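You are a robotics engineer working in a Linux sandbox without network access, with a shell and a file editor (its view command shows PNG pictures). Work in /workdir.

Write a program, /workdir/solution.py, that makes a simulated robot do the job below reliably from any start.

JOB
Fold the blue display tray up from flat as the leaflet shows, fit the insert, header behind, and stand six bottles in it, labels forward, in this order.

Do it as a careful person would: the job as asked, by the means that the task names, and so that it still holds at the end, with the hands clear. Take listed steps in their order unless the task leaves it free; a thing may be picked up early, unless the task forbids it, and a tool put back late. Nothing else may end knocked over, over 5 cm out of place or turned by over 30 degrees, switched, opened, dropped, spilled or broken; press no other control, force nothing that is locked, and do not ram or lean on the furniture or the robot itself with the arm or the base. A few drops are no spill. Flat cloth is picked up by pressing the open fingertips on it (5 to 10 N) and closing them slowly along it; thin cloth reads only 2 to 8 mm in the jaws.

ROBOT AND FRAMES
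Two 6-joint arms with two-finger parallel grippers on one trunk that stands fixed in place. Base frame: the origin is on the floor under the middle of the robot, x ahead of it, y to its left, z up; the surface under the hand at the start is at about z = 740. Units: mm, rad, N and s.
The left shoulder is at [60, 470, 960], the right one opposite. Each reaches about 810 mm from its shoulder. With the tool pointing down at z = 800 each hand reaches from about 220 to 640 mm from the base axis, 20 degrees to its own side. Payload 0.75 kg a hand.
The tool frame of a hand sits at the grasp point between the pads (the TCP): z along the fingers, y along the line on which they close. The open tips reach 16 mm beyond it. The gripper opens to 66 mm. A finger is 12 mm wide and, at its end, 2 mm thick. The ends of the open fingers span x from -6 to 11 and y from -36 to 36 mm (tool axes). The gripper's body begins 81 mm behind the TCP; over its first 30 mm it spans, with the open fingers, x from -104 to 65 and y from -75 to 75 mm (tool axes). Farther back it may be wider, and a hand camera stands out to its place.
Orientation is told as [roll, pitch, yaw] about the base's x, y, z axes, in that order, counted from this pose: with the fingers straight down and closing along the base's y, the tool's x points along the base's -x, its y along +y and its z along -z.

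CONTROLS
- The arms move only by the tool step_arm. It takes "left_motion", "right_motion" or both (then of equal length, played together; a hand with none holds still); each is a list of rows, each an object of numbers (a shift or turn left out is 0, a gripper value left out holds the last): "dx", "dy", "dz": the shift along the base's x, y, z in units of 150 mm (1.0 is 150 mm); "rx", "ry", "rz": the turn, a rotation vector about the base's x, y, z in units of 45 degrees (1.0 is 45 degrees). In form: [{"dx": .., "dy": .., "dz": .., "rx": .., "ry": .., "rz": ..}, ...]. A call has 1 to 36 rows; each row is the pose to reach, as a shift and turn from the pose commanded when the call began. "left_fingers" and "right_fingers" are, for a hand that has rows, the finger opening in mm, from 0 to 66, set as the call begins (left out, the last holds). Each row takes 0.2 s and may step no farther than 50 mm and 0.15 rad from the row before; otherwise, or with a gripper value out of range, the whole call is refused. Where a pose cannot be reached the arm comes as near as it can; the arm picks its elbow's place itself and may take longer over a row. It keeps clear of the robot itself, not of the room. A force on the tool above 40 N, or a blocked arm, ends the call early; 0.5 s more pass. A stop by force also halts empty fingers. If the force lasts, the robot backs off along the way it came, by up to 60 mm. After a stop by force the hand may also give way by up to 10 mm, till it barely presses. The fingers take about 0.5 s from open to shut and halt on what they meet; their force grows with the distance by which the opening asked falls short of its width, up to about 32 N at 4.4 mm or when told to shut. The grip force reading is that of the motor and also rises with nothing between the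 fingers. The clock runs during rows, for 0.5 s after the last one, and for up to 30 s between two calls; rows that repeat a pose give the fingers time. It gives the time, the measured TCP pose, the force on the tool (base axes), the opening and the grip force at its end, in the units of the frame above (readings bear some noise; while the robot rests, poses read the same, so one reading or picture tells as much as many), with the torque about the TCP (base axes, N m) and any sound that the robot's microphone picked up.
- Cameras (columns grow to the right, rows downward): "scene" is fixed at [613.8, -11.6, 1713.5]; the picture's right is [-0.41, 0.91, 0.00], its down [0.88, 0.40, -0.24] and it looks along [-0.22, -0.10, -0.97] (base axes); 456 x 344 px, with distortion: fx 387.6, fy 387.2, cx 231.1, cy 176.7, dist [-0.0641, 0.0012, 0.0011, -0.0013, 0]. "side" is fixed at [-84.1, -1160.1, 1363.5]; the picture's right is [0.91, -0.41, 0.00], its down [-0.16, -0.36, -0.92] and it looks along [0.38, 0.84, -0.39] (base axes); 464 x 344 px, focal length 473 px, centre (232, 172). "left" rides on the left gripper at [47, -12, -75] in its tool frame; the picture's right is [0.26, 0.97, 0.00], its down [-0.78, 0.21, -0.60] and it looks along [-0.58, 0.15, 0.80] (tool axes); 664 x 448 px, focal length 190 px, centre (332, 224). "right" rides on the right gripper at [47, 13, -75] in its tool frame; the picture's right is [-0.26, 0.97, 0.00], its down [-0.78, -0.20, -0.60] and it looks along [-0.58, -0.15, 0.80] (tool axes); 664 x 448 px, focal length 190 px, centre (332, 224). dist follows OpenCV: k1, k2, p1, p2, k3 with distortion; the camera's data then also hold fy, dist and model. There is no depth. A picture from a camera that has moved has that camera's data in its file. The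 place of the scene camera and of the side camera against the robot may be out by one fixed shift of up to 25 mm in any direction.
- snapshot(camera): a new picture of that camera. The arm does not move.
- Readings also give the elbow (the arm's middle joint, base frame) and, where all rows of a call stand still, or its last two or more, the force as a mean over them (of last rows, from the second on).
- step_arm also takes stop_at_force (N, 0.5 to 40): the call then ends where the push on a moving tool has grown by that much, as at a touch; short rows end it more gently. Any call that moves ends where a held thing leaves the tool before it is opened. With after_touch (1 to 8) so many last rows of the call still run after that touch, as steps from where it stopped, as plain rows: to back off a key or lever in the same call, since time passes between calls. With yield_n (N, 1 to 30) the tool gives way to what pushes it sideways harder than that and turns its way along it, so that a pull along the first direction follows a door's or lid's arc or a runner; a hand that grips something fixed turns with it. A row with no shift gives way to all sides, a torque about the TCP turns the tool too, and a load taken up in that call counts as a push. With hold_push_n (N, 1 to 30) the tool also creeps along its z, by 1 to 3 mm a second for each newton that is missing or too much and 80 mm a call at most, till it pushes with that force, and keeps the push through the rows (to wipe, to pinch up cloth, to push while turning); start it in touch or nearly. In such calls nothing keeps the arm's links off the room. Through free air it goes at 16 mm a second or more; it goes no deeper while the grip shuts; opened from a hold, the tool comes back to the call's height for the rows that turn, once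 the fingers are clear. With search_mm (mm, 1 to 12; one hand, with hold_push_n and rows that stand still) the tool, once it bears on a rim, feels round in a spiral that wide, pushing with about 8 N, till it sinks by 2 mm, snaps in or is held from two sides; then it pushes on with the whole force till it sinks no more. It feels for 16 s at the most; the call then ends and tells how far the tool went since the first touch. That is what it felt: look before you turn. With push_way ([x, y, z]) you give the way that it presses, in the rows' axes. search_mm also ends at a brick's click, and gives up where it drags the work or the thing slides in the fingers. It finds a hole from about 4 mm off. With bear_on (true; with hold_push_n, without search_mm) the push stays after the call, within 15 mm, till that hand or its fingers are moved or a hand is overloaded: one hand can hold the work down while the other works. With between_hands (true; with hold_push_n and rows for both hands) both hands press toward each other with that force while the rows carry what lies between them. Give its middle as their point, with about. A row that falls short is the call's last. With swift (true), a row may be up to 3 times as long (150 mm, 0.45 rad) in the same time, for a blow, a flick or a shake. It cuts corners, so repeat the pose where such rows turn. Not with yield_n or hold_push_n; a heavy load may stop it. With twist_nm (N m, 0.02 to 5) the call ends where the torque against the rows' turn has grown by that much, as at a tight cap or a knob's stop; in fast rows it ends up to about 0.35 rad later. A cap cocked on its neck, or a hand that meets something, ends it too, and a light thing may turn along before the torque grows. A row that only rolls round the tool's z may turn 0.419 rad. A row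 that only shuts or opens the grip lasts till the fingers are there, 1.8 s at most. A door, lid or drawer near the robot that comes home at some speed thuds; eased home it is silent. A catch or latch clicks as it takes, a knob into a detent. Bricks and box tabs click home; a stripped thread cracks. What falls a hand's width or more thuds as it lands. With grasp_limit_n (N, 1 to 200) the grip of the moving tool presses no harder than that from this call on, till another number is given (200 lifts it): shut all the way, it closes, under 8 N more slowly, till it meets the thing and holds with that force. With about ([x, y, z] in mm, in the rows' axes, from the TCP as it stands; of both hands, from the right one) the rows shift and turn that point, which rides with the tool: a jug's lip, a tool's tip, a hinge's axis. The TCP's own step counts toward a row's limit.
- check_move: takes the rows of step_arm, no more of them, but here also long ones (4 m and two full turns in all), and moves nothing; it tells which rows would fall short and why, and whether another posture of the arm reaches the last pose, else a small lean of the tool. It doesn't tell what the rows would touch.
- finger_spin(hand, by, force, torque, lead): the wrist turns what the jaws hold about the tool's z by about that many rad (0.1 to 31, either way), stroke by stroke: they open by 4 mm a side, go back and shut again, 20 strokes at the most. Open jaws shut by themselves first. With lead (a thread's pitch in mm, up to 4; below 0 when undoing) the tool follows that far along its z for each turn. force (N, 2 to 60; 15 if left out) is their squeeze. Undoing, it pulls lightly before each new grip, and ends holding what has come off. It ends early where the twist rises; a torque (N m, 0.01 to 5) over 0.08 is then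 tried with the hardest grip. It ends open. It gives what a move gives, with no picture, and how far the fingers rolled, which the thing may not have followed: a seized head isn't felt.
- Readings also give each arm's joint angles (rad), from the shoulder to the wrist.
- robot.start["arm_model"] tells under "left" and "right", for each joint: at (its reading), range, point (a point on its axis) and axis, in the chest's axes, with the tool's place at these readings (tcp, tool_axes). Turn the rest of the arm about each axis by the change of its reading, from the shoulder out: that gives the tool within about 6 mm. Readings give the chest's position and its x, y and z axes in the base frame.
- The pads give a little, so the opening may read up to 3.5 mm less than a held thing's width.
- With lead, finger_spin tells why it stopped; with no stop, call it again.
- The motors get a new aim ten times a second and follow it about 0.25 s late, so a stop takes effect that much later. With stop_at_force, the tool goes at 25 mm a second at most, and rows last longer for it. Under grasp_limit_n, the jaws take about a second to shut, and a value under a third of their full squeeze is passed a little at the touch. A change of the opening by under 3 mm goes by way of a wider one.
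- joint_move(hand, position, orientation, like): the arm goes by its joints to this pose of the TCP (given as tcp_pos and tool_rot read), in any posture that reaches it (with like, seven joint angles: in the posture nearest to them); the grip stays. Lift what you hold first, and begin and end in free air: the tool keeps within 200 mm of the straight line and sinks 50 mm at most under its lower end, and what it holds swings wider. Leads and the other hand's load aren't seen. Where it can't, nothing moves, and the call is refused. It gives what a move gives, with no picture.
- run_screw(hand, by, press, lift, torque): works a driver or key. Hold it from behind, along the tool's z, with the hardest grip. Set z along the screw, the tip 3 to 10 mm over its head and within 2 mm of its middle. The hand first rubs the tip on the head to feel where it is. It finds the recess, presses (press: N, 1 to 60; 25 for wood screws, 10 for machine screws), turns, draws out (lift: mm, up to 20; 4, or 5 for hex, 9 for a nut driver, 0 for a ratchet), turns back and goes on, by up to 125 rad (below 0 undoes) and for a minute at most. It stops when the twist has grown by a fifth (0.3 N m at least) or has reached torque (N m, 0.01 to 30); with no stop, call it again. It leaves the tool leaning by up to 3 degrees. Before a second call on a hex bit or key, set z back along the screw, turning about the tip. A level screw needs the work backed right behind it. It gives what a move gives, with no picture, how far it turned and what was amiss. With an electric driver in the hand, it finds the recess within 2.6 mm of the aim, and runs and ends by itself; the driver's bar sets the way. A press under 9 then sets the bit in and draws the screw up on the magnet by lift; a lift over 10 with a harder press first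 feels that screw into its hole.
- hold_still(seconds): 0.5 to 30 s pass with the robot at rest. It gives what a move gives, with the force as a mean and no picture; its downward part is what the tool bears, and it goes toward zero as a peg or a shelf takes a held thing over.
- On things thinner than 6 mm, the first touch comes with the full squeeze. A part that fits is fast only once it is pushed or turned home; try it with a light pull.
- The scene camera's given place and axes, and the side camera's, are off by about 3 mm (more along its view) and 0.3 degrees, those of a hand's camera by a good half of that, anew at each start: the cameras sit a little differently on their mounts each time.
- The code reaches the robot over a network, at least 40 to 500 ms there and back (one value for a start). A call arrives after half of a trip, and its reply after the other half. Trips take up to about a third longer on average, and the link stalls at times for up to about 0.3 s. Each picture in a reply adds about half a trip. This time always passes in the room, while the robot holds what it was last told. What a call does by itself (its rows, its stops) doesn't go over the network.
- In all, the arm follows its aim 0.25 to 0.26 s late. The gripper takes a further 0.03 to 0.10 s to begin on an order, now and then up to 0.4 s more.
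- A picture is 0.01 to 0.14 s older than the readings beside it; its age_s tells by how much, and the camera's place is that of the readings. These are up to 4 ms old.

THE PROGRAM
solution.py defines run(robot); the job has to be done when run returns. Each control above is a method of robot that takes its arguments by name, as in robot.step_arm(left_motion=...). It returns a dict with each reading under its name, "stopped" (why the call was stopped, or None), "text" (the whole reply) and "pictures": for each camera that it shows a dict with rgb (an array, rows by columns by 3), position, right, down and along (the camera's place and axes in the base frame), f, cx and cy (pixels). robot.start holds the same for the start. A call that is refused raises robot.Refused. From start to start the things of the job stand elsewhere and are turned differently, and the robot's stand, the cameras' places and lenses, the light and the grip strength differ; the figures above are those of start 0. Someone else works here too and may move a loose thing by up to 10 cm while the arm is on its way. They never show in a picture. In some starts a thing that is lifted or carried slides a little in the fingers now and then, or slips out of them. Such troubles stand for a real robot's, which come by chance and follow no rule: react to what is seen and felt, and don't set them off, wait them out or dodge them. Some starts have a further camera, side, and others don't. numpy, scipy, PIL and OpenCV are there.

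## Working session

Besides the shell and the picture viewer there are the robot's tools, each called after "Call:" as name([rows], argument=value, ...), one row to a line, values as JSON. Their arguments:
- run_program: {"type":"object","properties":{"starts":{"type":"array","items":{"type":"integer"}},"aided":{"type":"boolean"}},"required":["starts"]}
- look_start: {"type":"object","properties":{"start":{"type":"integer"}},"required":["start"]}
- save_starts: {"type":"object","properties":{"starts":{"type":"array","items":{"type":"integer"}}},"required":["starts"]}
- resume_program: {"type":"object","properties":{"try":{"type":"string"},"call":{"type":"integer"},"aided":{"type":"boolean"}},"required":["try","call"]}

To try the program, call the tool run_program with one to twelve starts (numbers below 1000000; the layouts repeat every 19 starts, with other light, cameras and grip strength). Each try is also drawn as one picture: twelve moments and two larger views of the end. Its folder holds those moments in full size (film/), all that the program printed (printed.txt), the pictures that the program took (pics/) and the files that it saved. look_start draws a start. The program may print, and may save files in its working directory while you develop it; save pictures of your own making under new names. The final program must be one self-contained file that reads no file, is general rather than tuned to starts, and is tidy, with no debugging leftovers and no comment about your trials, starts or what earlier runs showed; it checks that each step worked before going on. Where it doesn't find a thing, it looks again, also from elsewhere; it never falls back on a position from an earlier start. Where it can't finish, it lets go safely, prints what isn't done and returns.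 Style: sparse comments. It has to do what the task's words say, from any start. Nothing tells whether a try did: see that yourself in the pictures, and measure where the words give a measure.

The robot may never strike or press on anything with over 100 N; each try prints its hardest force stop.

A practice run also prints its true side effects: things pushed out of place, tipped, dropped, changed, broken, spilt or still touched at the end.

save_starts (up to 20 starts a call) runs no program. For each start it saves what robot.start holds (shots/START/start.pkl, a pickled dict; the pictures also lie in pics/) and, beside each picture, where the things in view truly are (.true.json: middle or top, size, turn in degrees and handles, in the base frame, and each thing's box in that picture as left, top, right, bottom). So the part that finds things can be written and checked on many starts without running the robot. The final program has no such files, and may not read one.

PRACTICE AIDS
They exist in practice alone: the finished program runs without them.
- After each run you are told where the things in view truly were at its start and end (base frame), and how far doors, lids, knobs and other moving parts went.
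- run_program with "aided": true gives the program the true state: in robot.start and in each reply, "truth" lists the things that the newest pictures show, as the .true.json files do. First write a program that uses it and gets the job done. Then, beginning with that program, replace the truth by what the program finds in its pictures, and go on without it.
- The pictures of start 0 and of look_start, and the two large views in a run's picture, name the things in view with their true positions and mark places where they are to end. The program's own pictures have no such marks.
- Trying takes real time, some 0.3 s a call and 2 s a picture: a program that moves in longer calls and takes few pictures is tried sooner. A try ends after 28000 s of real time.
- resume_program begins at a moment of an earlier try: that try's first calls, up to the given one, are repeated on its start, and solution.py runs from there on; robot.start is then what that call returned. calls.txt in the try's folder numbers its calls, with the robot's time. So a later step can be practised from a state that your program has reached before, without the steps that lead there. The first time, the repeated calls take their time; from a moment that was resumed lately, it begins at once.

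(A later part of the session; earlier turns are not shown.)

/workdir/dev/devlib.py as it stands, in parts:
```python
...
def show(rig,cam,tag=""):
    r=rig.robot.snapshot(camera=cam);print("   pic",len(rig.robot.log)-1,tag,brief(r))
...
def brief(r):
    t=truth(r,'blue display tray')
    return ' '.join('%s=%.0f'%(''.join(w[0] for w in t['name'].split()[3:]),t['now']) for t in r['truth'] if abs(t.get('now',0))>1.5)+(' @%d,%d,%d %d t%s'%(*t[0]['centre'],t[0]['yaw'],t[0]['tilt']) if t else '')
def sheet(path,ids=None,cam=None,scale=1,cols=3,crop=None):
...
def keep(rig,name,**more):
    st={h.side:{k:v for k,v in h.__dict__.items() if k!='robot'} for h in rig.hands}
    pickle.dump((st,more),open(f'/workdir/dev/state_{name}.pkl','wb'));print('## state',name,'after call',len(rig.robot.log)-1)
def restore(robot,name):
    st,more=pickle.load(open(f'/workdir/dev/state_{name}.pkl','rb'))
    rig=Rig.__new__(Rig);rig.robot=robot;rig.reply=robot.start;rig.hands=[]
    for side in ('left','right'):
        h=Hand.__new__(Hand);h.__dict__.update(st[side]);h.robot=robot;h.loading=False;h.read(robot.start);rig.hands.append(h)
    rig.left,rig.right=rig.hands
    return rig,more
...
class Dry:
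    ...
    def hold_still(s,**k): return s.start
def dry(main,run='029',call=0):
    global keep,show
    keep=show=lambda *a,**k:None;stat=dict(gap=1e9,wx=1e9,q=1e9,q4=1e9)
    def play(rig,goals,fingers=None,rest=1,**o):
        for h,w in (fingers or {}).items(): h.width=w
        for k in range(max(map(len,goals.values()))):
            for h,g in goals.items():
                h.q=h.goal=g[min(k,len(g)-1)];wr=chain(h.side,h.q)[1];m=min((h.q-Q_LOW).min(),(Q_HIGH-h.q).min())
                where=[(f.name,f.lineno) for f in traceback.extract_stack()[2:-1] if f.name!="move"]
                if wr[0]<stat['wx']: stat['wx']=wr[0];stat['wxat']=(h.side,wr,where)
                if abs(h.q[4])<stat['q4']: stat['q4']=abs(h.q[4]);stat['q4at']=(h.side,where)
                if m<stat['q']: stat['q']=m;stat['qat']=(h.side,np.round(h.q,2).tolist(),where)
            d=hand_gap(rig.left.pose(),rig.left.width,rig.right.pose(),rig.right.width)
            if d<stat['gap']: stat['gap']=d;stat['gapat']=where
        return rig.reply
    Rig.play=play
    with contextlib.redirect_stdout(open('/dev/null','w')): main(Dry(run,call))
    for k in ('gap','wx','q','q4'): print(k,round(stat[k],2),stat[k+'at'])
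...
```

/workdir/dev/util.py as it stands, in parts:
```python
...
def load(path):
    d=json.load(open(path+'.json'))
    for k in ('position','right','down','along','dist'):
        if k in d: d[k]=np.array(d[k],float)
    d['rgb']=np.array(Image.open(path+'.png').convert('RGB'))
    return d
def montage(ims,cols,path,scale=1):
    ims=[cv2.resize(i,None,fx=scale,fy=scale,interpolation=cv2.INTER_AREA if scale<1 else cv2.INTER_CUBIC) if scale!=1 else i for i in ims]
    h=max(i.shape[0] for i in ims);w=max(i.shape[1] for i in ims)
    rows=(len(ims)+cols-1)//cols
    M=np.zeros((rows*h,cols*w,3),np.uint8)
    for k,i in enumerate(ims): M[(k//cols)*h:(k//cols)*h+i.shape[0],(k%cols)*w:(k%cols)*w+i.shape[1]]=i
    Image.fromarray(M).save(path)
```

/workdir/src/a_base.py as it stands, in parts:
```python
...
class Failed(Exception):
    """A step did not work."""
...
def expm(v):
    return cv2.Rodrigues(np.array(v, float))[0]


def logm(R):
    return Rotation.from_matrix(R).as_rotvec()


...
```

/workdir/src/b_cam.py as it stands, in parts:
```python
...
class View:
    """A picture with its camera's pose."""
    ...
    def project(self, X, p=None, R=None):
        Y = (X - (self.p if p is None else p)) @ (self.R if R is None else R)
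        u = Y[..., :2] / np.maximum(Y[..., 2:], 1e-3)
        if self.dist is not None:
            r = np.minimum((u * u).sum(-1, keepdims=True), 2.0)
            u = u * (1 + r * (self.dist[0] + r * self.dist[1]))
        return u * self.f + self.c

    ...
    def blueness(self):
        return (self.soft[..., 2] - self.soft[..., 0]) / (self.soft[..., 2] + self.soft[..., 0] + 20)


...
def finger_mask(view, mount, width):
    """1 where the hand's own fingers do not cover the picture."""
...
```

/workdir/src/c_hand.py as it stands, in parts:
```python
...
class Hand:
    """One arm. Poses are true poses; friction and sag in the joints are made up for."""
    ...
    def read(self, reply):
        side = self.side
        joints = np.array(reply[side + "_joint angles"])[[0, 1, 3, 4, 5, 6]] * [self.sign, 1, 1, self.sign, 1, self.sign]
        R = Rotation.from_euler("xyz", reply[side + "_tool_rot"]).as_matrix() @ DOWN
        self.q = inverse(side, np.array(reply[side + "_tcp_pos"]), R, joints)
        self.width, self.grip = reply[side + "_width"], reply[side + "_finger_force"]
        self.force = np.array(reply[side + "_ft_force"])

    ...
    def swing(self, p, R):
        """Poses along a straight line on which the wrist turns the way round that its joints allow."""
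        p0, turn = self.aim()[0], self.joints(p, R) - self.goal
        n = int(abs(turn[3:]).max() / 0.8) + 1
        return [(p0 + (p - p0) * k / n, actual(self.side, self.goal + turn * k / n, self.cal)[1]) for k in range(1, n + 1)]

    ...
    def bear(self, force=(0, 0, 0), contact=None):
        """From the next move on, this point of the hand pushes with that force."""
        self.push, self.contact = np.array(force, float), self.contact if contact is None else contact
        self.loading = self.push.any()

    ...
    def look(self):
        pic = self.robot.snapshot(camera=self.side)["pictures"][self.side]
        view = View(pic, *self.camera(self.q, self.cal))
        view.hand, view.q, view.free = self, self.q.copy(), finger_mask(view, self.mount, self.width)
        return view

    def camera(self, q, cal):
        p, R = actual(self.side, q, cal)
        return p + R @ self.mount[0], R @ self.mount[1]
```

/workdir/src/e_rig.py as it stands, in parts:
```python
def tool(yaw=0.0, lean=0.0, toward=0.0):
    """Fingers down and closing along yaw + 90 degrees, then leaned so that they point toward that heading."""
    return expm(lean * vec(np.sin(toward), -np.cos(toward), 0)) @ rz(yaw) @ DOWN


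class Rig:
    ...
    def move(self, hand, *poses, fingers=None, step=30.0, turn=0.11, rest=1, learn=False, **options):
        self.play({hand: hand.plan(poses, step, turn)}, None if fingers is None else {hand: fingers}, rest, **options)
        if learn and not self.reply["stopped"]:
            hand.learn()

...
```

```bash
cd /workdir; ./o
```

```text
== /workdir/runs/035_start3
   seen 3 0.96 tip z 88.19 read 88.26  @399,-54,741 -91 t0
   seen 10 0.97 tip z 84.01 read 84.03  @386,-85,741 -91 t0
   seen 17 0.98 tip z 88.62 read 88.54  @385,-87,741 -91 t0
## state c after call 18
pic 19  @385,-87,741 -91 t0 
down [51.7  0.4] w 65.3 F [ 0.9 12.7]  @385,-87,741 -91 t0
shut [47.3  0.5] w 56.4 F [3.  2.8]  @385,-87,741 -91 t0
pressed [46.7  0.9] w 55.2 F [ 9.2 13. ]  @385,-87,741 -91 t0
up [46.2  4.2] w 54.9 F [ 6.4 10.2] bw=5 @385,-87,741 -91 t0
B shut [48.3  1.6] w 62.3 F [ 3.4 15. ] bw=5 @384,-87,741 -91 t0
top [23.6 29. ] w 45.2 F [2.5 5.1] bw=17 @383,-89,741 -94 t0
off [40.  89.2] w 66.1 F [ 3.9 -2.3] bw=17 @384,-88,741 -94 t0
pic 44 bw=17 @384,-88,741 -94 t0 
hooked [40.6  7.3] w 10.0 F [-0.4  5.6] bw=17 @381,-87,741 -93 t0
bent [-4.8 24.7] w 0.9 F [0.5 6. ] rbe=-7 bw=144 @410,-85,741 -95 t0
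rest [41.2 81.2] w 39.5 F [ 1.3 -2.5] bw=83 @412,-88,741 -94 t0
pic 59 bw=83 @412,-88,741 -94 t0 {'blue display tray front wall'}
Traceback (most recent call last):
  File "<string>", line 28, in dev_run
  File "solution.py", line 11, in main
    if th>15: break
       ^^^^^
TypeError: '>' not supported between instances of 'NoneType' and 'int'
```

```bash
cd /workdir; ./sheet 44 56 58 57 -c 2 -s 1
```

```text
(no output)
```

View /workdir/pics/sheet.png

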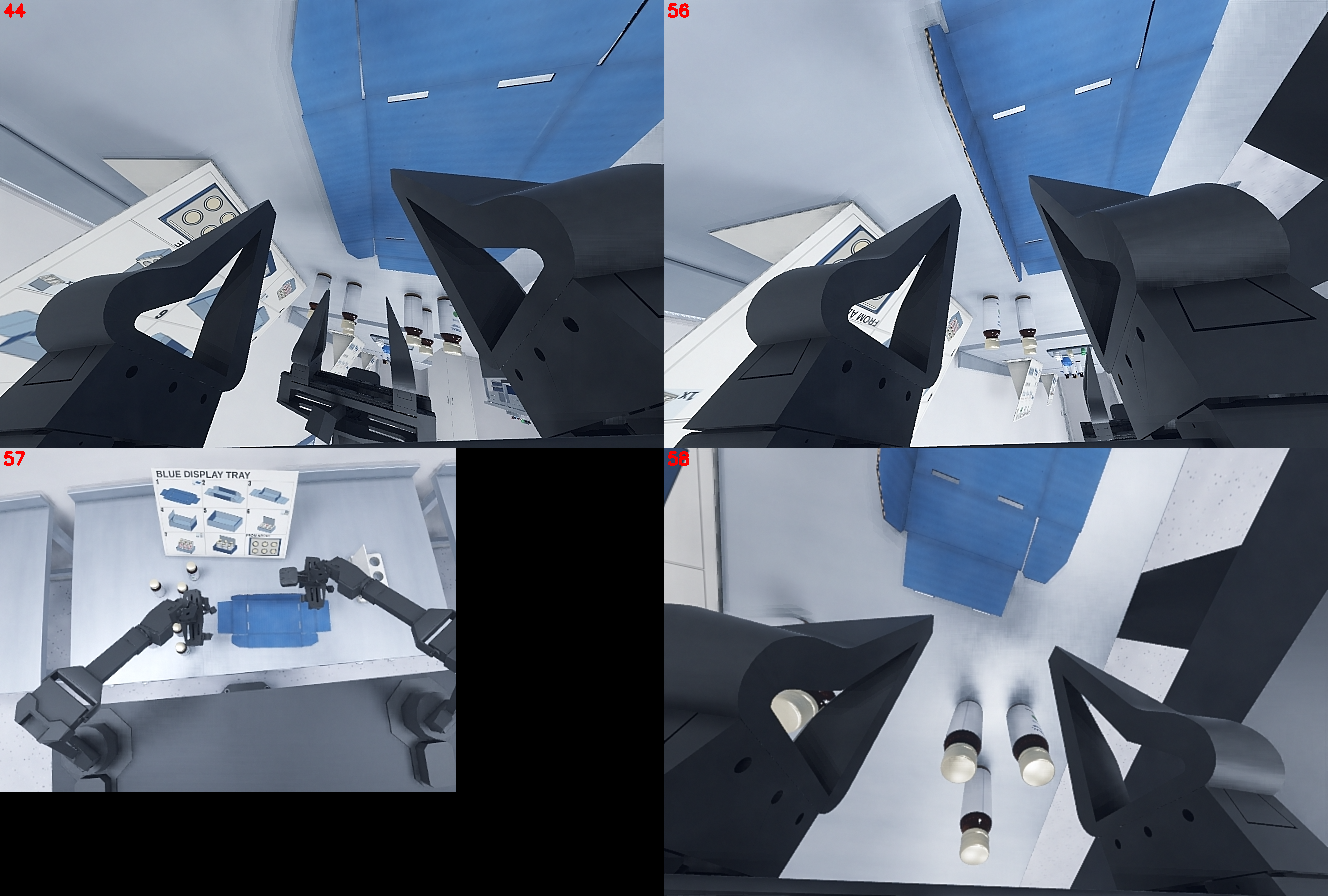

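```bash
cd /workdir; cat > src/d2_model.py <<'E'


# ---------------------------------------------------------------- the tray as a hinged model

WALL, END = 58.45, 90.7
WALL_HEIGHT = 47.55
EAR, TOP, INNER, END_EDGE = 88.6, 138.0, 142.8, 189.1
ENDS = {1: "right", -1: "left"}
SIDES = {1: "back", -1: "front"}


def tray_panels():
    """Each panel's flat outline, which of its edges are cut, and its creases (name, point, axis) down to the floor."""
    panels = [([(END, WALL), (-END, WALL), (-END, -WALL), (END, -WALL)], "0000", (1, 1), [])]
    for s, side in SIDES.items():
        wall = [(side, (0, WALL * s), (s, 0, 0))]
        panels.append(([(89.4, WALL), (89.4, 106), (-89.4, 106), (-89.4, WALL)], "0100", (1, s), wall))
        for e, end in ENDS.items():
            outline = [(EAR, 61.1), (139.5, 61.1), (143.5, 65.2), (143.5, 88.5), (118.3, 102.55), (EAR, 104.5)]
            panels.append((outline, "111110", (e, s), [(f"{end} {side} ear", (EAR * e, 0), (0, -e, 0))] + wall))
    for e, end in ENDS.items():
        outer, top, inner = ((f"{end} {name}", (x * e, 0), (0, -e, 0)) for name, x in (("outer", END), ("top", TOP), ("inner", INNER)))
        panels += [([(END, -59.7), (TOP, -59.7), (TOP, 59.7), (END, 59.7)], "1010", (e, 1), [outer]),
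                   ([(TOP, -57), (INNER, -57), (INNER, 57), (TOP, 57)], "1010", (e, 1), [top, outer]),
                   ([(INNER, -56.7), (END_EDGE, -53.6), (END_EDGE, 53.6), (INNER, 56.7)], "1110", (e, 1), [inner, top, outer])]
        panels += [([(END_EDGE, 21), (191, 21.5), (191, 41.5), (END_EDGE, 42)], "1110", (e, s), [inner, top, outer]) for s in SIDES]
    return [(np.c_[np.array(o) * flip, np.full(len(o), CARD / 2)], cut, creases) for o, cut, flip, creases in panels]


PANELS = tray_panels()
SLOTS = [np.array([(85, 19, CARD), (88.4, 19, CARD), (88.4, 43.6, CARD), (85, 43.6, CARD)]) * (e, s, 1) for e in ENDS for s in SIDES]
CREASES = sorted({c[0] for panel in PANELS for c in panel[2]})


class Frame:
    """A place and heading on the table."""

    def __init__(self, x, y, yaw):
        self.origin, self.yaw, self.R = vec(x, y, TABLE), yaw, rz(yaw)

    def at(self, *point):
        return self.origin + self.R @ vec(*point)

    def local(self, p):
        return (p - self.origin) @ self.R


def frame(state):
    return Frame(state["x"], state["y"], state["yaw"])


def flat_tray(x, y, yaw):
    return dict(x=x, y=y, yaw=yaw, **dict.fromkeys(CREASES, 0.0))


def tray_faces(state, eye):
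    """Polygons in the base frame that face the eye, in drawing order, each with 1 for blue or 0 for bare."""
    place = frame(state)
    eye, faces, edges = place.local(eye), [], []
    for P, cut, creases in PANELS:
        normal = UP
        for name, point, axis in creases:
            R, point = expm(vec(*axis) * state[name]), vec(*point, CARD / 2)
            P, normal = (P - point) @ R.T + point, R @ normal
        half = normal * np.sign((eye - P[0]) @ normal) * CARD / 2
        faces.append((P + half, 1))
        if not creases:
            faces += [(slot, 0) for slot in SLOTS]
        for a, b, is_cut in zip(P, np.roll(P, -1, 0), cut):
            out = a - P.mean(0)
            if is_cut == "1" and (out - (b - a) * (out @ (b - a)) / ((b - a) @ (b - a))) @ (eye - a) > 0:
                edges.append((np.array([a + half, b + half, b - half, a - half]), 0))
    return [(P @ place.R.T + place.origin, value) for P, value in faces + edges]


def draw(view, polygons, scale):
    """Paints convex polygons as the view would see them, at a fraction of its size."""
    fine = 3 * scale
    image = np.zeros((int(view.h * scale) * 3, int(view.w * scale) * 3), np.uint8)
    for P, value in polygons:
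        depth = (P - view.p) @ view.R[:, 2] - 15
        if depth.max() <= 0:
            continue
        if depth.min() < 0:
            kept = []
            for a, b, da, db in zip(P, np.roll(P, -1, 0), depth, np.roll(depth, -1)):
                kept += [a] * int(da >= 0) + [a + (b - a) * da / (da - db + 1e-12)] * int(da * db < 0)
            P = np.array(kept)
        u = (view.project(P) + 0.5) * fine - 0.5
        cv2.fillConvexPoly(image, np.round(u * 16).astype(np.int32), int(255 * value), cv2.LINE_8, 4)
    return cv2.resize(image, None, fx=1 / 3, fy=1 / 3, interpolation=cv2.INTER_AREA).astype(np.float32) / 255


def shrink(image, scale):
    h, w = image.shape[:2]
    k = round(1 / scale)
    return cv2.resize(image[:h // k * k, :w // k * k], (w // k, h // k), interpolation=cv2.INTER_AREA)


def disc(radius):
    return cv2.getStructuringElement(cv2.MORPH_ELLIPSE, (2 * radius + 1, 2 * radius + 1))


def blue_card(view):
    """How much of each pixel is blue card, and whether the pixel tells anything."""
    blue, bright = view.blueness(), view.soft[..., 2]
    solid = cv2.morphologyEx(((blue > 0.24) & (bright > 60) & (view.free > 0)).astype(np.uint8), cv2.MORPH_OPEN, disc(2))
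    count, labels, stats, _ = cv2.connectedComponentsWithStats(cv2.dilate(solid, disc(4)))
    if count < 2:
        raise Failed("no blue card in view")
    sizes = stats[:, 4] * (np.arange(count) > 0)
    near = (sizes > 0.15 * sizes.max())[labels]
    high = np.median(blue[near & (solid > 0)])
    low = np.median(blue[(blue < 0.2) & (bright > 90)])
    share = np.clip(0.5 + (blue - low - 0.42 * (high - low)) / (0.7 * (high - low)), 0, 1)
    dark = (bright < 0.62 * np.median(bright[near & (solid > 0)])) & (share < 0.7)
    dark = cv2.dilate(cv2.morphologyEx(dark.astype(np.uint8), cv2.MORPH_OPEN, disc(2)), disc(3))
    return share * near, view.free * (1 - dark) * (near | (share < 0.5))


class Match:
    """Fits named values of a model so that its drawing agrees with what the views show."""

    def __init__(self, views, shown, faces):
        self.views, self.faces = views, faces
        self.shown = [shown(view) for view in views]
        self.small = {}

    def residual(self, state, scale):
        if scale not in self.small:
            self.small[scale] = [(shrink(a, scale), shrink(b.astype(np.float32), scale) ** 4) for a, b in self.shown]
        return np.concatenate([cv2.GaussianBlur((draw(view, self.faces(state, view.p), scale) - seen) * weight, (0, 0), 0.8).ravel()
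                               for view, (seen, weight) in zip(self.views, self.small[scale])])

    def cost(self, state, scale):
        r = self.residual(state, scale)
        return float(r @ r) / scale ** 2

    def scan(self, state, name, values, scale=0.5):
        return min((dict(state, **{name: v}) for v in values), key=lambda s: self.cost(s, scale))

    def refine(self, state, names, scales=(0.125, 0.25, 0.5, 1), rounds=5):
        units = vec(*[1 if name in ("x", "y", "z") else 0.008 if name == "yaw" else 0.02 for name in names])
        for scale in scales:
            steps = units * 0.3 / scale

            def moved(d):
                return dict(state, **{name: state[name] + v for name, v in zip(names, d * steps)})

            for _ in range(rounds):
                r = self.residual(state, scale)
                J = np.array([self.residual(moved(d), scale) - r for d in np.eye(len(names))])
                used = abs(J).sum(0) > 0
                J = J[:, used]
                d = -np.linalg.solve(J @ J.T + np.eye(len(names)) * 0.05, J @ r[used])
                tries = [(float(r @ r) / scale ** 2, 0)] + [(self.cost(moved(d * k), scale), k) for k in (1, 2.5)]
                if min(tries)[1] == 2.5:
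                    tries.append((self.cost(moved(d * 7), scale), 7))
                d = d * min(tries)[1]
                state = moved(d)
                if abs(d).max() < 0.3:
                    break
        return state

    def misfit(self, state):
        """Area that disagrees, as a share of the model's area in view."""
        area = sum((draw(view, self.faces(state, view.p), 0.5) * shrink(weight.astype(np.float32), 0.5)).sum()
                   for view, (_, weight) in zip(self.views, self.shown))
        return self.cost(state, 0.5) / (4 * area + 1)
E
cat >> dev/devlib.py <<'E'
def load_view(run,i,rig):
    L=pickle.load(open(glob.glob(f'/workdir/runs/{run}*')[0]+'/log.pkl','rb'));n,kw,r,_=L[i];cam=kw['camera'];pic=r['pictures'][cam]
    if cam in('scene','side'): return View(pic),r
    h=getattr(rig,cam);h.read(r);v=View(pic,*h.camera(h.q,h.cal));v.free=finger_mask(v,h.mount,h.width);v.hand=h;v.q=h.q;return v,r
def overlay(v,polys,weight=None):
    im=v.rgb.copy()
    if weight is not None: im[weight<.5]//=2
    m=(draw(v,polys,1)>.5).astype(np.uint8);im[(m-cv2.erode(m,np.ones((3,3),np.uint8)))>0]=(255,0,0);return im
def tell(s): return '%.1f %.1f %.1f '%(s['x'],s['y'],np.degrees(s['yaw']))+' '.join('%s=%.1f'%(''.join(w[0] for w in k.split()),np.degrees(s[k])) for k in CREASES if abs(s[k])>.02)
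def save_sheet(ims,cols=2,scale=1):
    sys.path.insert(0,'/workdir/dev');from util import montage;montage(ims,cols,'/workdir/pics/sheet.png',scale)
E
cat > /tmp/t.py <<'E'
exec(open('/workdir/dev/devlib.py').read())
rig,m=restore(Dry('030',23),'b');ims=[]
for run,i,g in (('035',19,(387,-88,-90)),('035',44,(385,-87,-91)),('035',56,(384,-88,-94)),('035',58,(384,-88,-94)),('033',110,(400,-54,-91)),('033',130,(340,-14,-80))):
    v,r=load_view(run,i,rig);t=time.time();M=Match([v],blue_card,tray_faces);s=flat_tray(g[0],g[1],rad(g[2]))
    s=M.refine(s,['x','y','yaw'],(.125,));s=M.scan(s,'back',rad(np.arange(0,120,6)),.25);s=M.refine(s,['x','y','yaw','back','front'])
    print(tell(s),'|',brief(r),'%.4f %.1fs'%(M.misfit(s),time.time()-t));ims.append(overlay(v,tray_faces(s,v.p),M.shown[0][1])[:330])
save_sheet(ims)
E
python3 /tmp/t.py
```

```text
Traceback (most recent call last):
  File "/tmp/t.py", line 4, in <module>
    v,r=load_view(run,i,rig);t=time.time();M=Match([v],blue_card,tray_faces);s=flat_tray(g[0],g[1],rad(g[2]))
        ~~~~~~~~~^^^^^^^^^^^
  File "<string>", line 140, in load_view
  File "<string>", line 273, in read
KeyError: 'right_joint angles'
```

View /workdir/pics/sheet.png

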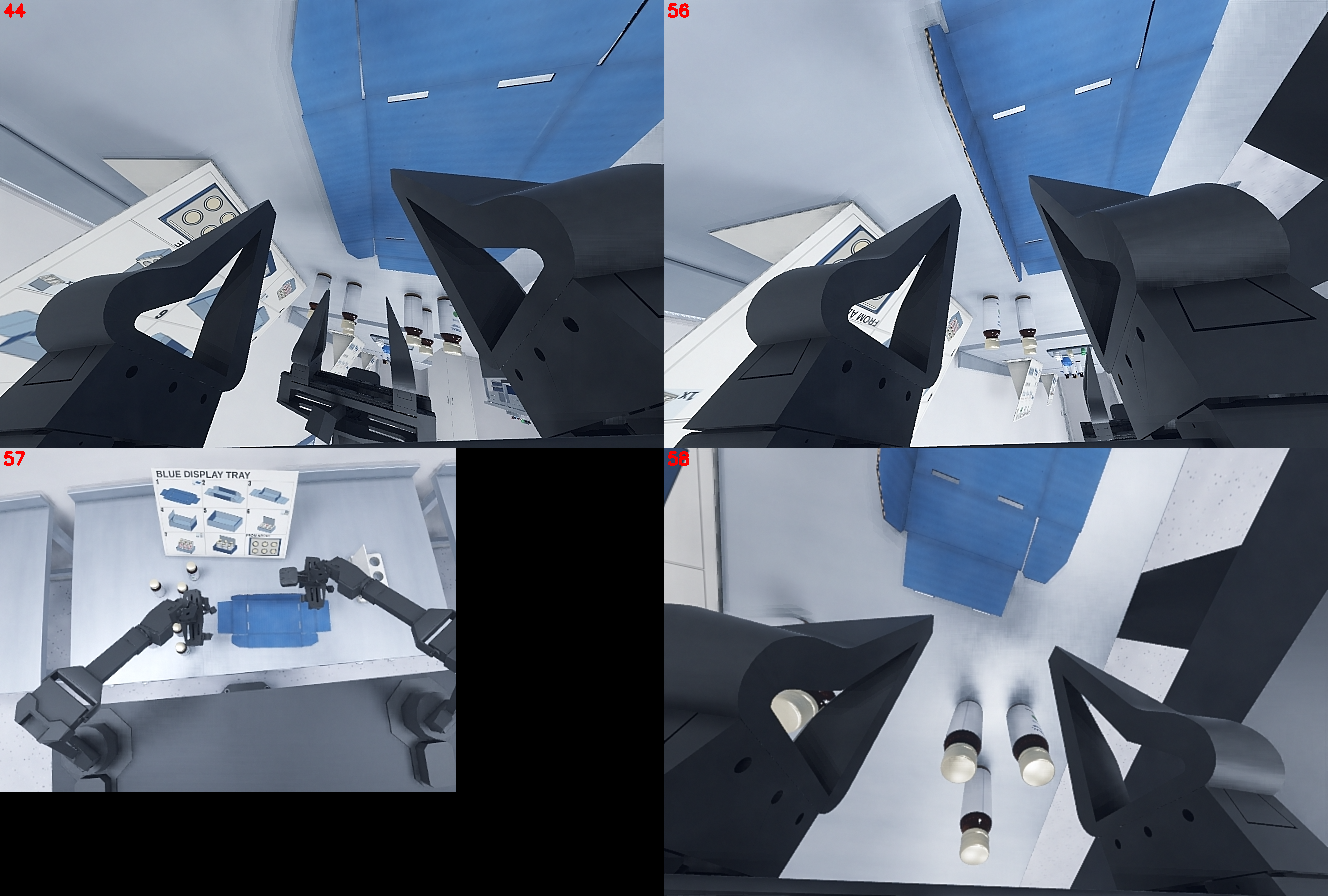

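```bash
cd /workdir; sed -i 's/h=getattr(rig,cam);h.read(r);/h=getattr(rig,cam);h.read([x[2] for x in L[:i] if "left_joint angles" in x[2]][-1]);/' dev/devlib.py; python3 /tmp/t.py
```

```text
386.6 -83.4 -90.6  |  @385,-87,741 -91 t0 0.0011 0.3s
385.2 -84.5 -93.0 b=14.1 | bw=17 @384,-88,741 -94 t0 0.0015 0.4s
413.8 -83.5 -93.7 b=83.3 f=1.5 | bw=83 @412,-88,741 -94 t0 0.0018 0.3s
414.4 -83.2 -93.5 b=82.4 | bw=83 @412,-88,741 -94 t0 0.0014 0.3s
412.9 -43.1 -98.3 b=-8.2 f=3.1 | bw=6 @407,-63,741 -99 t0 0.0115 0.4s
407.4 -36.2 -86.3 b=102.6 f=2.9 | bw=6 @406,-62,741 -99 t0 0.0910 0.2s
```

View /workdir/pics/sheet.png

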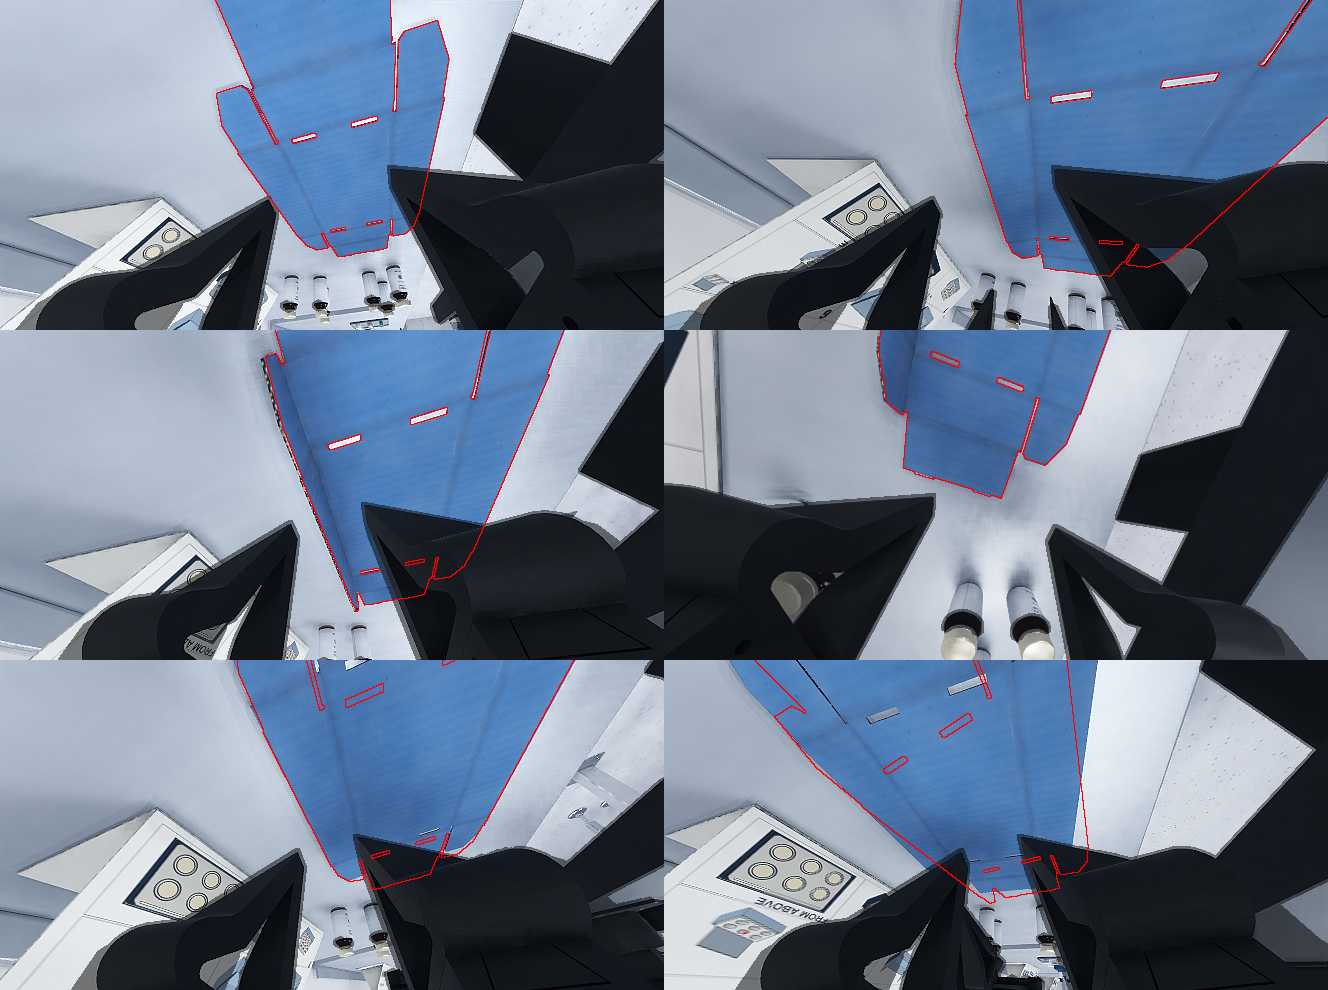

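```bash
cd /workdir; cat > src/f_fold.py <<'E'


# ---------------------------------------------------------------- folding

class Across:
    """A hand set with its fingers closing across a crease; u runs outward from the crease."""

    def __init__(self, hand, origin, out, R):
        self.hand, self.origin, self.out, self.R = hand, origin, out, R
        self.axis = np.cross(out, UP)
        self.inward, self.low = -np.sign(R[:, 1] @ out), np.sign(1e-6 - R[2, 0])

    def corner(self, finger, width):
        """The lowest corner of the inner (1) or outer (-1) finger's pad."""
        return vec(4 + 5.1 * self.low, finger * self.inward * width / 2, 16.15)

    def pose(self, finger, u, z, roll, width):
        R = expm(self.axis * roll) @ self.R
        return self.origin + self.out * u + UP * z - R @ self.corner(finger, width), R

    def tip(self, finger):
        d = self.hand.point(self.corner(finger, self.hand.width)) - self.origin
        return vec(d @ self.out, d[2])


class Folder:
    def __init__(self, rig, tray):
        self.rig, self.tray = rig, tray

    def overlook(self, hand, x=130, y=0, z=140):
        place = frame(self.tray)
        head = place.yaw + np.pi * (hand.sign > 0)
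        self.rig.move(hand, *hand.swing(place.at(x * hand.sign, y, z), tool(head, 0.2, head)), fingers=66,
                      grasp_limit_n=200, rest=2, learn=True)
        return hand.look()

    def see(self, views, **ranges):
        """Fits the tray's place and these creases, each searched over a range of degrees."""
        match, place = Match(views, blue_card, tray_faces), ["x", "y", "yaw"]
        best = None
        for dx, dy, spin in ((0, 0, 0), (0, 40, 0), (0, -40, 0), (50, 0, 0.2), (-50, 0, -0.2), (0, 90, 0), (0, -90, 0)):
            s = dict(self.tray)
            s.update(x=s["x"] + dx, y=s["y"] + dy, yaw=s["yaw"] + spin)
            s = match.refine(s, place, (0.125, 0.25), 8)
            for _ in range(2):
                for name, (low, high) in ranges.items():
                    s = match.scan(s, name, rad(np.arange(low, high + 1, 2.5)))
                s = match.refine(s, place + list(ranges), (0.25, 0.5) if max(map(len, ranges), default=0) < 6 else (0.5,))
            s = match.refine(s, place + list(ranges), (1,))
            misfit = match.misfit(s)
            if best is None or misfit < best[0]:
                best = misfit, s
            if misfit < 0.006:
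                break
        self.tray = best[1]
        log("see", tell(self.tray), "%.4f" % best[0])
        if best[0] > 0.02:
            raise Failed("the tray does not look as expected")

    def ease(self, hand, width=66, up=50):
        """Takes the push off, then opens and rises."""
        hand.bear()
        p, R = hand.aim()
        self.rig.move(hand, (p + UP * 3, R), rest=0)
        self.rig.move(hand, (p + UP * 5, R), (p + (UP - 0.4 * R[:, 2]) * up, R), fingers=width, grasp_limit_n=200)

    def pinch_up(self, lifter, length, helper=None, flat=True, top=0.62):
        """Raises a flap by its edge: one finger stands behind the crease, the other pinches the edge and rolls up."""
        rig, behind = self.rig, 15
        span = behind + length

        def at(a, roll, width, z=1.8):
            return a.pose(1, -behind, z + 2.4 * max(np.sin(roll), 0), roll, width)

        def land(a, roll, force, finger):
            p, R = at(a, roll, 66)
            rig.move(a.hand, *a.hand.swing(p - R[:, 2] * 70, R), fingers=66, grasp_limit_n=200)
            rig.move(a.hand, at(a, roll, 66, 15), learn=True)
            rig.place(a.hand, *at(a, roll, 66, 5))
            rig.move(a.hand, at(a, roll, 66), rest=0)
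            a.hand.bear((0, 0, -force), a.corner(finger, 66))
            rig.move(a.hand, at(a, roll, 66), rest=0)

        def catch(a):
            land(a, -0.036, 5, -1)
            rig.move(a.hand, at(a, -0.036, span), fingers=span - 7, grasp_limit_n=9, rest=4)
            width = max(a.hand.width, span - 3)
            a.hand.bear((0, 0, -15), a.corner(1, width))
            rig.move(a.hand, at(a, -0.026, width), fingers=span - 10)
            rig.move(a.hand, at(a, 0.04, width), turn=0.04, rest=0)
            log("caught", a.tip(-1), a.hand.width)

        hand = lifter.hand
        if flat and helper is None:
            catch(lifter)
        else:
            land(lifter, 0, 19, 1)
            if flat:
                catch(helper)
            rig.move(hand, at(lifter, 0, span), fingers=span - 10, grasp_limit_n=10, rest=4)
            log("pinched", lifter.tip(-1), hand.width)
            if flat:
                self.ease(helper.hand, up=40)
        width = hand.width

        def rolled(r):
            return at(lifter, r, width - span + behind * np.cos(r) + np.sqrt(length ** 2 - (behind * np.sin(r)) ** 2))

        rig.move(hand, *map(rolled, np.linspace(0.1, top, 6)), fingers=width - 16, rest=5)
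        log("rolled", lifter.tip(-1), hand.width)
        rig.move(hand, *map(rolled, np.linspace(top, 0.3, 4)[1:]), fingers=min(hand.width + 2, 66), rest=0)
        self.ease(hand)

    def at_wall(self, hand, s, x, pitch):
        place = frame(self.tray)
        return Across(hand, place.at(x * hand.sign, WALL * s, 0), place.R[:, 1] * s,
                      expm(place.R[:, 1] * pitch * hand.sign) @ tool(place.yaw + np.pi))

    def bend_wall(self, s, goal):
        """Takes the raised wall by its faces and bends it past upright, since it springs back."""
        rig, hand, angle = self.rig, self.rig.right, self.tray[SIDES[s]]
        a = self.at_wall(hand, s, 75, 0.2)
        u, z = WALL_HEIGHT * np.cos(angle), WALL_HEIGHT * np.sin(angle)
        roll = max(angle - np.pi / 2, -0.45)
        if angle < rad(45):
            rig.move(hand, *hand.swing(*a.pose(-1, u + 10, 60, -0.2, 40)), fingers=40, learn=True)
            rig.move(hand, a.pose(-1, u + 6, 4, roll, 40), learn=True)
            u += (z - 4) * np.tan(roll) - 1
            rig.move(hand, a.pose(-1, u, 4, roll, 40), rest=0)
            rig.move(hand, a.pose(-1, u, 4, roll, 22), fingers=22, rest=0)
            rig.move(hand, a.pose(-1, u, 7, roll, 8), fingers=0, grasp_limit_n=20, rest=5)
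            depth, shift = 33, a.tip(-1)[0] - 22
        else:
            depth = 26
            p, R = a.pose(0, depth * np.cos(angle), 0.8 + depth * np.sin(angle), roll, 0)
            rig.move(hand, *hand.swing(p - R[:, 2] * 45, R), fingers=40, learn=True)
            rig.move(hand, (p, R))
            rig.move(hand, (p, R), fingers=0, grasp_limit_n=25, rest=4)
            shift = 0

        def turned(r):
            return a.pose(0, shift - depth * np.sin(r), 0.8 + depth * np.cos(r), r, 0)

        top = goal - np.pi / 2
        rig.move(hand, *map(turned, np.linspace(roll, top, 8)), turn=0.09, grasp_limit_n=200, fingers=0, rest=20)
        log("bent", a.tip(0), hand.width)
        rig.move(hand, *map(turned, np.linspace(top, 0, 4)))
        p, R = hand.aim()
        rig.move(hand, (p, R), fingers=40, rest=0)
        rig.move(hand, (p + UP * 50, R))
        self.tray.update({SIDES[s]: rad(85), "x": self.tray["x"] + shift * a.out[0], "y": self.tray["y"] + shift * a.out[1]})

    def raise_wall(self, s):
        rig, name = self.rig, SIDES[s]
        for _ in range(10):
            self.see([self.overlook(rig.right, y=-30 * s)], **{name: (0, 110)})
            angle = np.degrees(self.tray[name])
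            if 80 < angle < 92:
                return
            if angle < 13:
                self.pinch_up(self.at_wall(rig.right, s, 72, 0.25), WALL_HEIGHT, self.at_wall(rig.left, s, 76, 0.35), angle < 5)
                rig.move(rig.left, (frame(self.tray).at(-210, 0, 130), rig.left.aim()[1]))
            else:
                self.bend_wall(s, rad(146))
        raise Failed(f"the {name} wall does not stand")

    def pin(self, hand, x=50, force=20, lean=0.65):
        """Holds the floor down with the fingertips."""
        place = frame(self.tray)
        head = place.yaw + np.pi * (hand.sign > 0)
        a = Across(hand, place.at(x * hand.sign, 0, 0), place.R[:, 1], tool(head, lean, head))
        self.rig.move(hand, *hand.swing(*a.pose(0, 0, 90, 0, 0)), fingers=0, grasp_limit_n=200)
        self.rig.move(hand, a.pose(0, 0, 8, 0, 0), learn=True)
        self.rig.move(hand, a.pose(0, 0, 1.8, 0, 0), rest=0)
        hand.bear((0, 0, -force), a.corner(0, 0))
        self.rig.move(hand, a.pose(0, 0, 1.8, 0, 0), rest=0)

    def push_ear(self, hand, s, top):
        rig, place, e = self.rig, frame(self.tray), hand.sign
        R = tool(place.yaw + np.pi / 2, 0.15, place.yaw + np.pi * (e > 0))
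        start = np.degrees(self.tray[f"{ENDS[e]} {SIDES[s]} ear"])

        def at(degrees, z=18, gap=0):
            c, n = np.cos(rad(degrees)), np.sin(rad(degrees))
            along, face = vec(c * e, -s * n, 0), vec(n * e, s * c, 0)
            return place.at(*vec(EAR * e, WALL * s, z) + 40 * along + (9.5 * abs(face).sum() + gap) * face) - R @ TIP, R

        rig.move(hand, *hand.swing(*at(start, 70, 14)), fingers=0, grasp_limit_n=200, learn=True)
        rig.move(hand, at(start, gap=14), *map(at, np.linspace(start, top, 10)), rest=20)
        log("ear", top)
        rig.move(hand, *map(at, np.linspace(top, 70, 5)), at(70, 70))

    def fold_ears(self, hand):
        e = hand.sign
        names = {s: f"{ENDS[e]} {SIDES[s]} ear" for s in SIDES}
        for s in SIDES:
            self.push_ear(hand, s, 147)
        self.see([self.overlook(hand, x=110)], **{name: (0, 120) for name in names.values()}, front=(70, 100), back=(70, 100))
E
cat >> dev/devlib.py <<'E'
def log(*a):
    r=ROBOT[0];print(len(r.log)-1,*a,'|',brief(r.last)[:110])
ROBOT=[None]
_dev_run=dev_run
def dev_run(robot,main):
    def m(r): ROBOT[0]=r;main(r)
    _dev_run(robot,m)
E
python3 - <<'E'
s=open('/workdir/dev/devlib.py').read()
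s=s.replace("    global keep,show\n    keep=show=","    global keep,show,log\n    Folder.see=Hand.look=lambda *a,**k:None\n    keep=show=log=")
open('/workdir/dev/devlib.py','w').write(s)
E
cat > solution.py <<'E'
exec(open('/workdir/dev/devlib.py').read())
def run(robot): dev_run(robot,main)
def main(robot):
    rig,m=restore(robot,'c');L,R=rig.hands;dry=isinstance(robot,Dry);f=Folder(rig,flat_tray(387,-85,rad(-90)))
    if not dry:
        for s in (1,-1): f.raise_wall(s)
    keep(rig,'d',tray=f.tray)
    f.overlook(L,x=200);f.pin(L);f.fold_ears(R);keep(rig,'e',tray=f.tray)
E
./dry 035 18
```

```text
gap 32.11 [('main', 8), ('fold_ears', 858), ('push_ear', 850)]
wx 310.32 ('right', array([ 310.3, -246.5,  970.6]), [('main', 8), ('fold_ears', 858), ('push_ear', 850)])
q 0.31 ('left', [-0.87, 0.88, 1.37, -0.89, 0.52, 1.37], [('main', 8), ('pin', 835)])
q4 0.52 ('left', [('main', 8), ('pin', 835)])
```

Call:
resume_program(try="035_start3", call=52, aided=true)

```text
start 3: the program ran to its end; ended at 255 s after 106 calls; force stops 0; side effects: dp tray is still touched; picture: runs/036_start3/film.png
truly, at the start (base frame, mm): blue display tray middle [487.0, -71.0, 741.0], turned -87.0 degrees; white display insert middle [516.0, -433.0, 802.0], turned 2.0 degrees; syrup bottle middle [324.0, 217.0, 788.0], turned -32.0 degrees; syrup bottle middle [388.0, 225.0, 788.0], turned -173.0 degrees; syrup bottle middle [580.0, 168.0, 788.0], turned -96.0 degrees; syrup bottle middle [357.0, 319.0, 788.0], turned 163.0 degrees; syrup bottle middle [515.0, 201.0, 788.0], turned -149.0 degrees; syrup bottle middle [532.0, 288.0, 788.0], turned 38.0 degrees; blue display tray front wall middle [404.0, -74.0, 741.0], turned to -0.0 degrees (shut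 90.0, open 0.0); blue display tray left front ear middle [401.0, 39.0, 741.0], turned to -0.0 degrees (shut 90.0, open 0.0); blue display tray right front ear middle [411.0, -188.0, 741.0], turned to 0.0 degrees (shut 90.0, open 0.0); blue display tray left inner wall middle [479.0, 95.0, 741.0], turned to -0.0 degrees (shut 90.0, open 0.0); blue display tray left outer wall middle [481.0, 44.0, 741.0], turned to 0.0 degrees (shut 90.0, open 0.0); blue display tray left wall top middle [480.0, 70.0, 741.0], turned to -0.0 degrees (shut 90.0, open 0.0); blue display tray right outer wall middle [492.0, -185.0, 741.0], turned to 0.0 degrees (shut 90.0, open 0.0); blue display tray right wall top middle [493.0, -211.0, 741.0], turned to -0.0 degrees (shut 90.0, open 0.0)
truly, at the end (base frame, mm): blue display tray middle [378.0, -92.0, 741.0], turned -103.0 degrees; white display insert middle [516.0, -433.0, 802.0], turned 2.0 degrees; syrup bottle middle [324.0, 217.0, 788.0], turned -32.0 degrees; syrup bottle middle [388.0, 225.0, 788.0], turned -173.0 degrees; syrup bottle middle [580.0, 168.0, 788.0], turned -96.0 degrees; syrup bottle middle [357.0, 319.0, 788.0], turned 163.0 degrees; syrup bottle middle [515.0, 201.0, 788.0], turned -149.0 degrees; syrup bottle middle [532.0, 288.0, 788.0], turned 38.0 degrees; blue display tray left outer wall middle [402.0, 20.0, 741.0], turned to 1.0 degrees (shut 90.0, open 0.0); blue display tray front wall middle [317.0, -78.0, 764.0], turned to 80.5 degrees (shut 90.0, open 0.0); blue display tray back wall middle [437.0, -105.0, 764.0], turned to 84.2 degrees (shut 90.0, open 0.0); blue display tray left front ear middle [341.0, 33.0, 763.0], turned to -1.2 degrees (shut 90.0, open 0.0); blue display tray left back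 ear middle [462.0, 6.0, 763.0], turned to -1.1 degrees (shut 90.0, open 0.0); blue display tray left wall top middle [408.0, 45.0, 742.0], turned to 0.1 degrees (shut 90.0, open 0.0); blue display tray left inner wall middle [414.0, 70.0, 742.0], turned to -0.0 degrees (shut 90.0, open 0.0); blue display tray right back ear middle [408.0, -215.0, 763.0], turned to 10.3 degrees (shut 90.0, open 0.0)
truly, parts that move: blue display tray front wall turns from 90 (shut) to 0 (open) degrees: -0 at the start, -0 to 139.5 on the way, 80.5 at the end; blue display tray left front ear turns from 90 (shut) to 0 (open) degrees: -0 at the start, -1.2 to 0.5 on the way, -1.2 at the end; blue display tray right front ear turns from 90 (shut) to 0 (open) degrees: 0 at the start, -2.3 to 0.9 on the way, -1.4 at the end; blue display tray left inner wall turns from 90 (shut) to 0 (open) degrees: -0 at the start, -0.1 to -0 on the way, -0 at the end; blue display tray left outer wall turns from 90 (shut) to 0 (open) degrees: 0 at the start, 0 to 1.3 on the way, 1 at the end; blue display tray left wall top turns from 90 (shut) to 0 (open) degrees: -0 at the start, -0.1 to 0.1 on the way, 0.1 at the end; blue display tray right outer wall turns from 90 (shut) to 0 (open) degrees: 0 at the start, -3.5 to 1.8 on the way, 0 at the end; blue display tray right wall top turns from 90 (shut) to 0 (open) degrees: -0 at the start, -0 to 3.6 on the way, 1.3 at the end
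```

```bash
cd /workdir; ./o
```

```text
== /workdir/runs/036_start3
2 see 386.8 -82.8 -90.7 b=-1.6 0.0021 |  @385,-87,741 -91 t0
21 caught [45.1  4.4] 54.3 | bw=4 @385,-87,741 -91 t0
22 pinched [46.   1.9] 61.5 | bw=5 @385,-87,741 -91 t0
25 rolled [23.6 28.8] 44.7 | bw=19 @382,-88,741 -93 t0
31 see 384.1 -84.5 -92.2 b=14.6 0.0026 |  @382,-88,741 -93 t0
38 bent [-10.6  23.8] 0.7 | rbe=-10 bw=146 @404,-87,741 -93 t0
43 see 407.8 -86.1 -92.3 b=84.3 0.0020 |  @406,-90,741 -93 t0
45 see 407.5 -86.1 -92.2 b=84.3 0.0024 |  @406,-90,741 -93 t0
61 caught [46.2  3.7] 54.4 | fw=5 @406,-90,741 -93 t0
62 pinched [45.8  1.6] 61.9 | fw=6 @406,-91,741 -93 t0
65 rolled [32.9 33.8] 50.3 | fw=49 @406,-90,741 -93 t0
71 see 407.5 -86.7 -92.5 b=84.3 f=19.6 0.0022 |  @406,-91,741 -93 t0
78 bent [-15.7  25.1] 2.5 | rfe=-2 fw=140 rbe=2 bw=91 @397,-91,741 -94 t0
83 see 393.4 -84.8 -92.4 b=84.3 f=79.9 0.0025 |  @392,-89,741 -93 t0
87 bent [-31.9  46. ] 1.2 | rfe=-2 row=2 fw=133 bw=83 @401,-84,758 -94 t15
92 see 392.8 -84.1 -92.3 b=84.3 f=80.2 0.0021 |  @392,-88,741 -93 t0
## state d after call 92
100 ear 147 | rbe=24 bw=101 row=-4 fw=80 rwt=4 @389,-89,742 -95 t1
103 ear 147 | rbe=10 fw=80 bw=84 @377,-92,741 -102 t0
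106 see 378.7 -88.2 -102.1 b=84.2 f=81.1 rbe=10.2 rfe=-1.7 0.0010 | fw=80 bw=84 rbe=10 @378,-92,741 -103 t0
## state e after call 106
```

```bash
cd /workdir; python3 - <<'E'
s=open('src/f_fold.py').read()
s=s.replace("            depth = 26\n","            depth = 36\n").replace('grasp_limit_n=200, fingers=0, rest=20)\n        log("bent"','grasp_limit_n=200, fingers=0)\n        rig.robot.hold_still(seconds=10)\n        log("bent"')
s=s[:s.index("    def push_ear(")]+'''    def bend_ear(self, hand, s, goal):
        """Pinches the ear from above and turns it about its crease."""
        rig, place, e = self.rig, frame(self.tray), hand.sign
        name = f"{ENDS[e]} {SIDES[s]} ear"
        lean = place.R @ rx(s * (np.pi / 2 - min(self.tray[SIDES[s]], rad(87))) * -1)

        def at(angle, up=0):
            spin = -e * s * angle
            R = lean @ tool(spin + np.pi * (e * s > 0 if e > 0 else s > 0))
            return place.at(EAR * e, WALL * s, 0.8) + lean @ (rz(spin) @ vec(36 * e, 0, 0) + UP * (24 + up)) - R @ TIP, R

        start = self.tray[name]
        rig.move(hand, *hand.swing(*at(start, 50)), fingers=30, grasp_limit_n=200, learn=True)
        rig.move(hand, at(start), learn=True)
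        rig.move(hand, at(start), fingers=0, grasp_limit_n=20, rest=4)
        rig.move(hand, *map(at, np.linspace(start, goal, 12)[1:]))
        rig.robot.hold_still(seconds=8)
        log("ear", hand.width, np.degrees(logm(hand.pose()[1] @ hand.aim()[1].T)), hand.point() - hand.aim()[0] - hand.aim()[1] @ TIP)
        rig.move(hand, *map(at, np.linspace(goal, rad(85), 6)[1:]))
        rig.move(hand, at(rad(85)), at(rad(85), 50), fingers=24, grasp_limit_n=200)
        self.tray[name] = rad(85)

    def fold_ears(self, hand):
        e = hand.sign
        names = {s: f"{ENDS[e]} {SIDES[s]} ear" for s in SIDES}
        for s in SIDES:
            self.bend_ear(hand, s, rad(146))
        self.see([self.overlook(hand, x=110)], **{name: (0, 120) for name in names.values()}, front=(70, 100), back=(70, 100))
'''
s=s.replace("np.pi * (e * s > 0 if e > 0 else s > 0)","np.pi * (e * s > 0)").replace("rx(s * (np.pi / 2 - min(self.tray[SIDES[s]], rad(87))) * -1)","rx(s * (min(self.tray[SIDES[s]], rad(87)) - np.pi / 2))")
s=s.replace("x=50, force=20, lean=0.65","x=65, force=20, lean=0.7")
open('src/f_fold.py','w').write(s)
E
cat > solution.py <<'E'
exec(open('/workdir/dev/devlib.py').read())
def run(robot): dev_run(robot,main)
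def main(robot):
    rig,m=restore(robot,'d');L,R=rig.hands;f=Folder(rig,m['tray'])
    f.overlook(L,x=200);f.pin(L);f.fold_ears(R);f.ease(L)
    f.overlook(L,x=200);f.pin(R);f.fold_ears(L);keep(rig,'e',tray=f.tray)
E
./dry 036 92
```

```text
Traceback (most recent call last):
  File "/workdir/./dry", line 3, in <module>
    exec(open('/workdir/solution.py').read());dry(main,*sys.argv[1:2])
                                              ~~~^^^^^^^^^^^^^^^^^^^^^
  File "<string>", line 126, in dry
  File "<string>", line 6, in main
  File "<string>", line 866, in fold_ears
  File "<string>", line 852, in bend_ear
  File "<string>", line 651, in move
  File "<string>", line 307, in plan
Failed: the left arm cannot reach [465.  34. 830.], [-0.8, 1.26, 0.2, -0.09, 1.73, 0.78]
```

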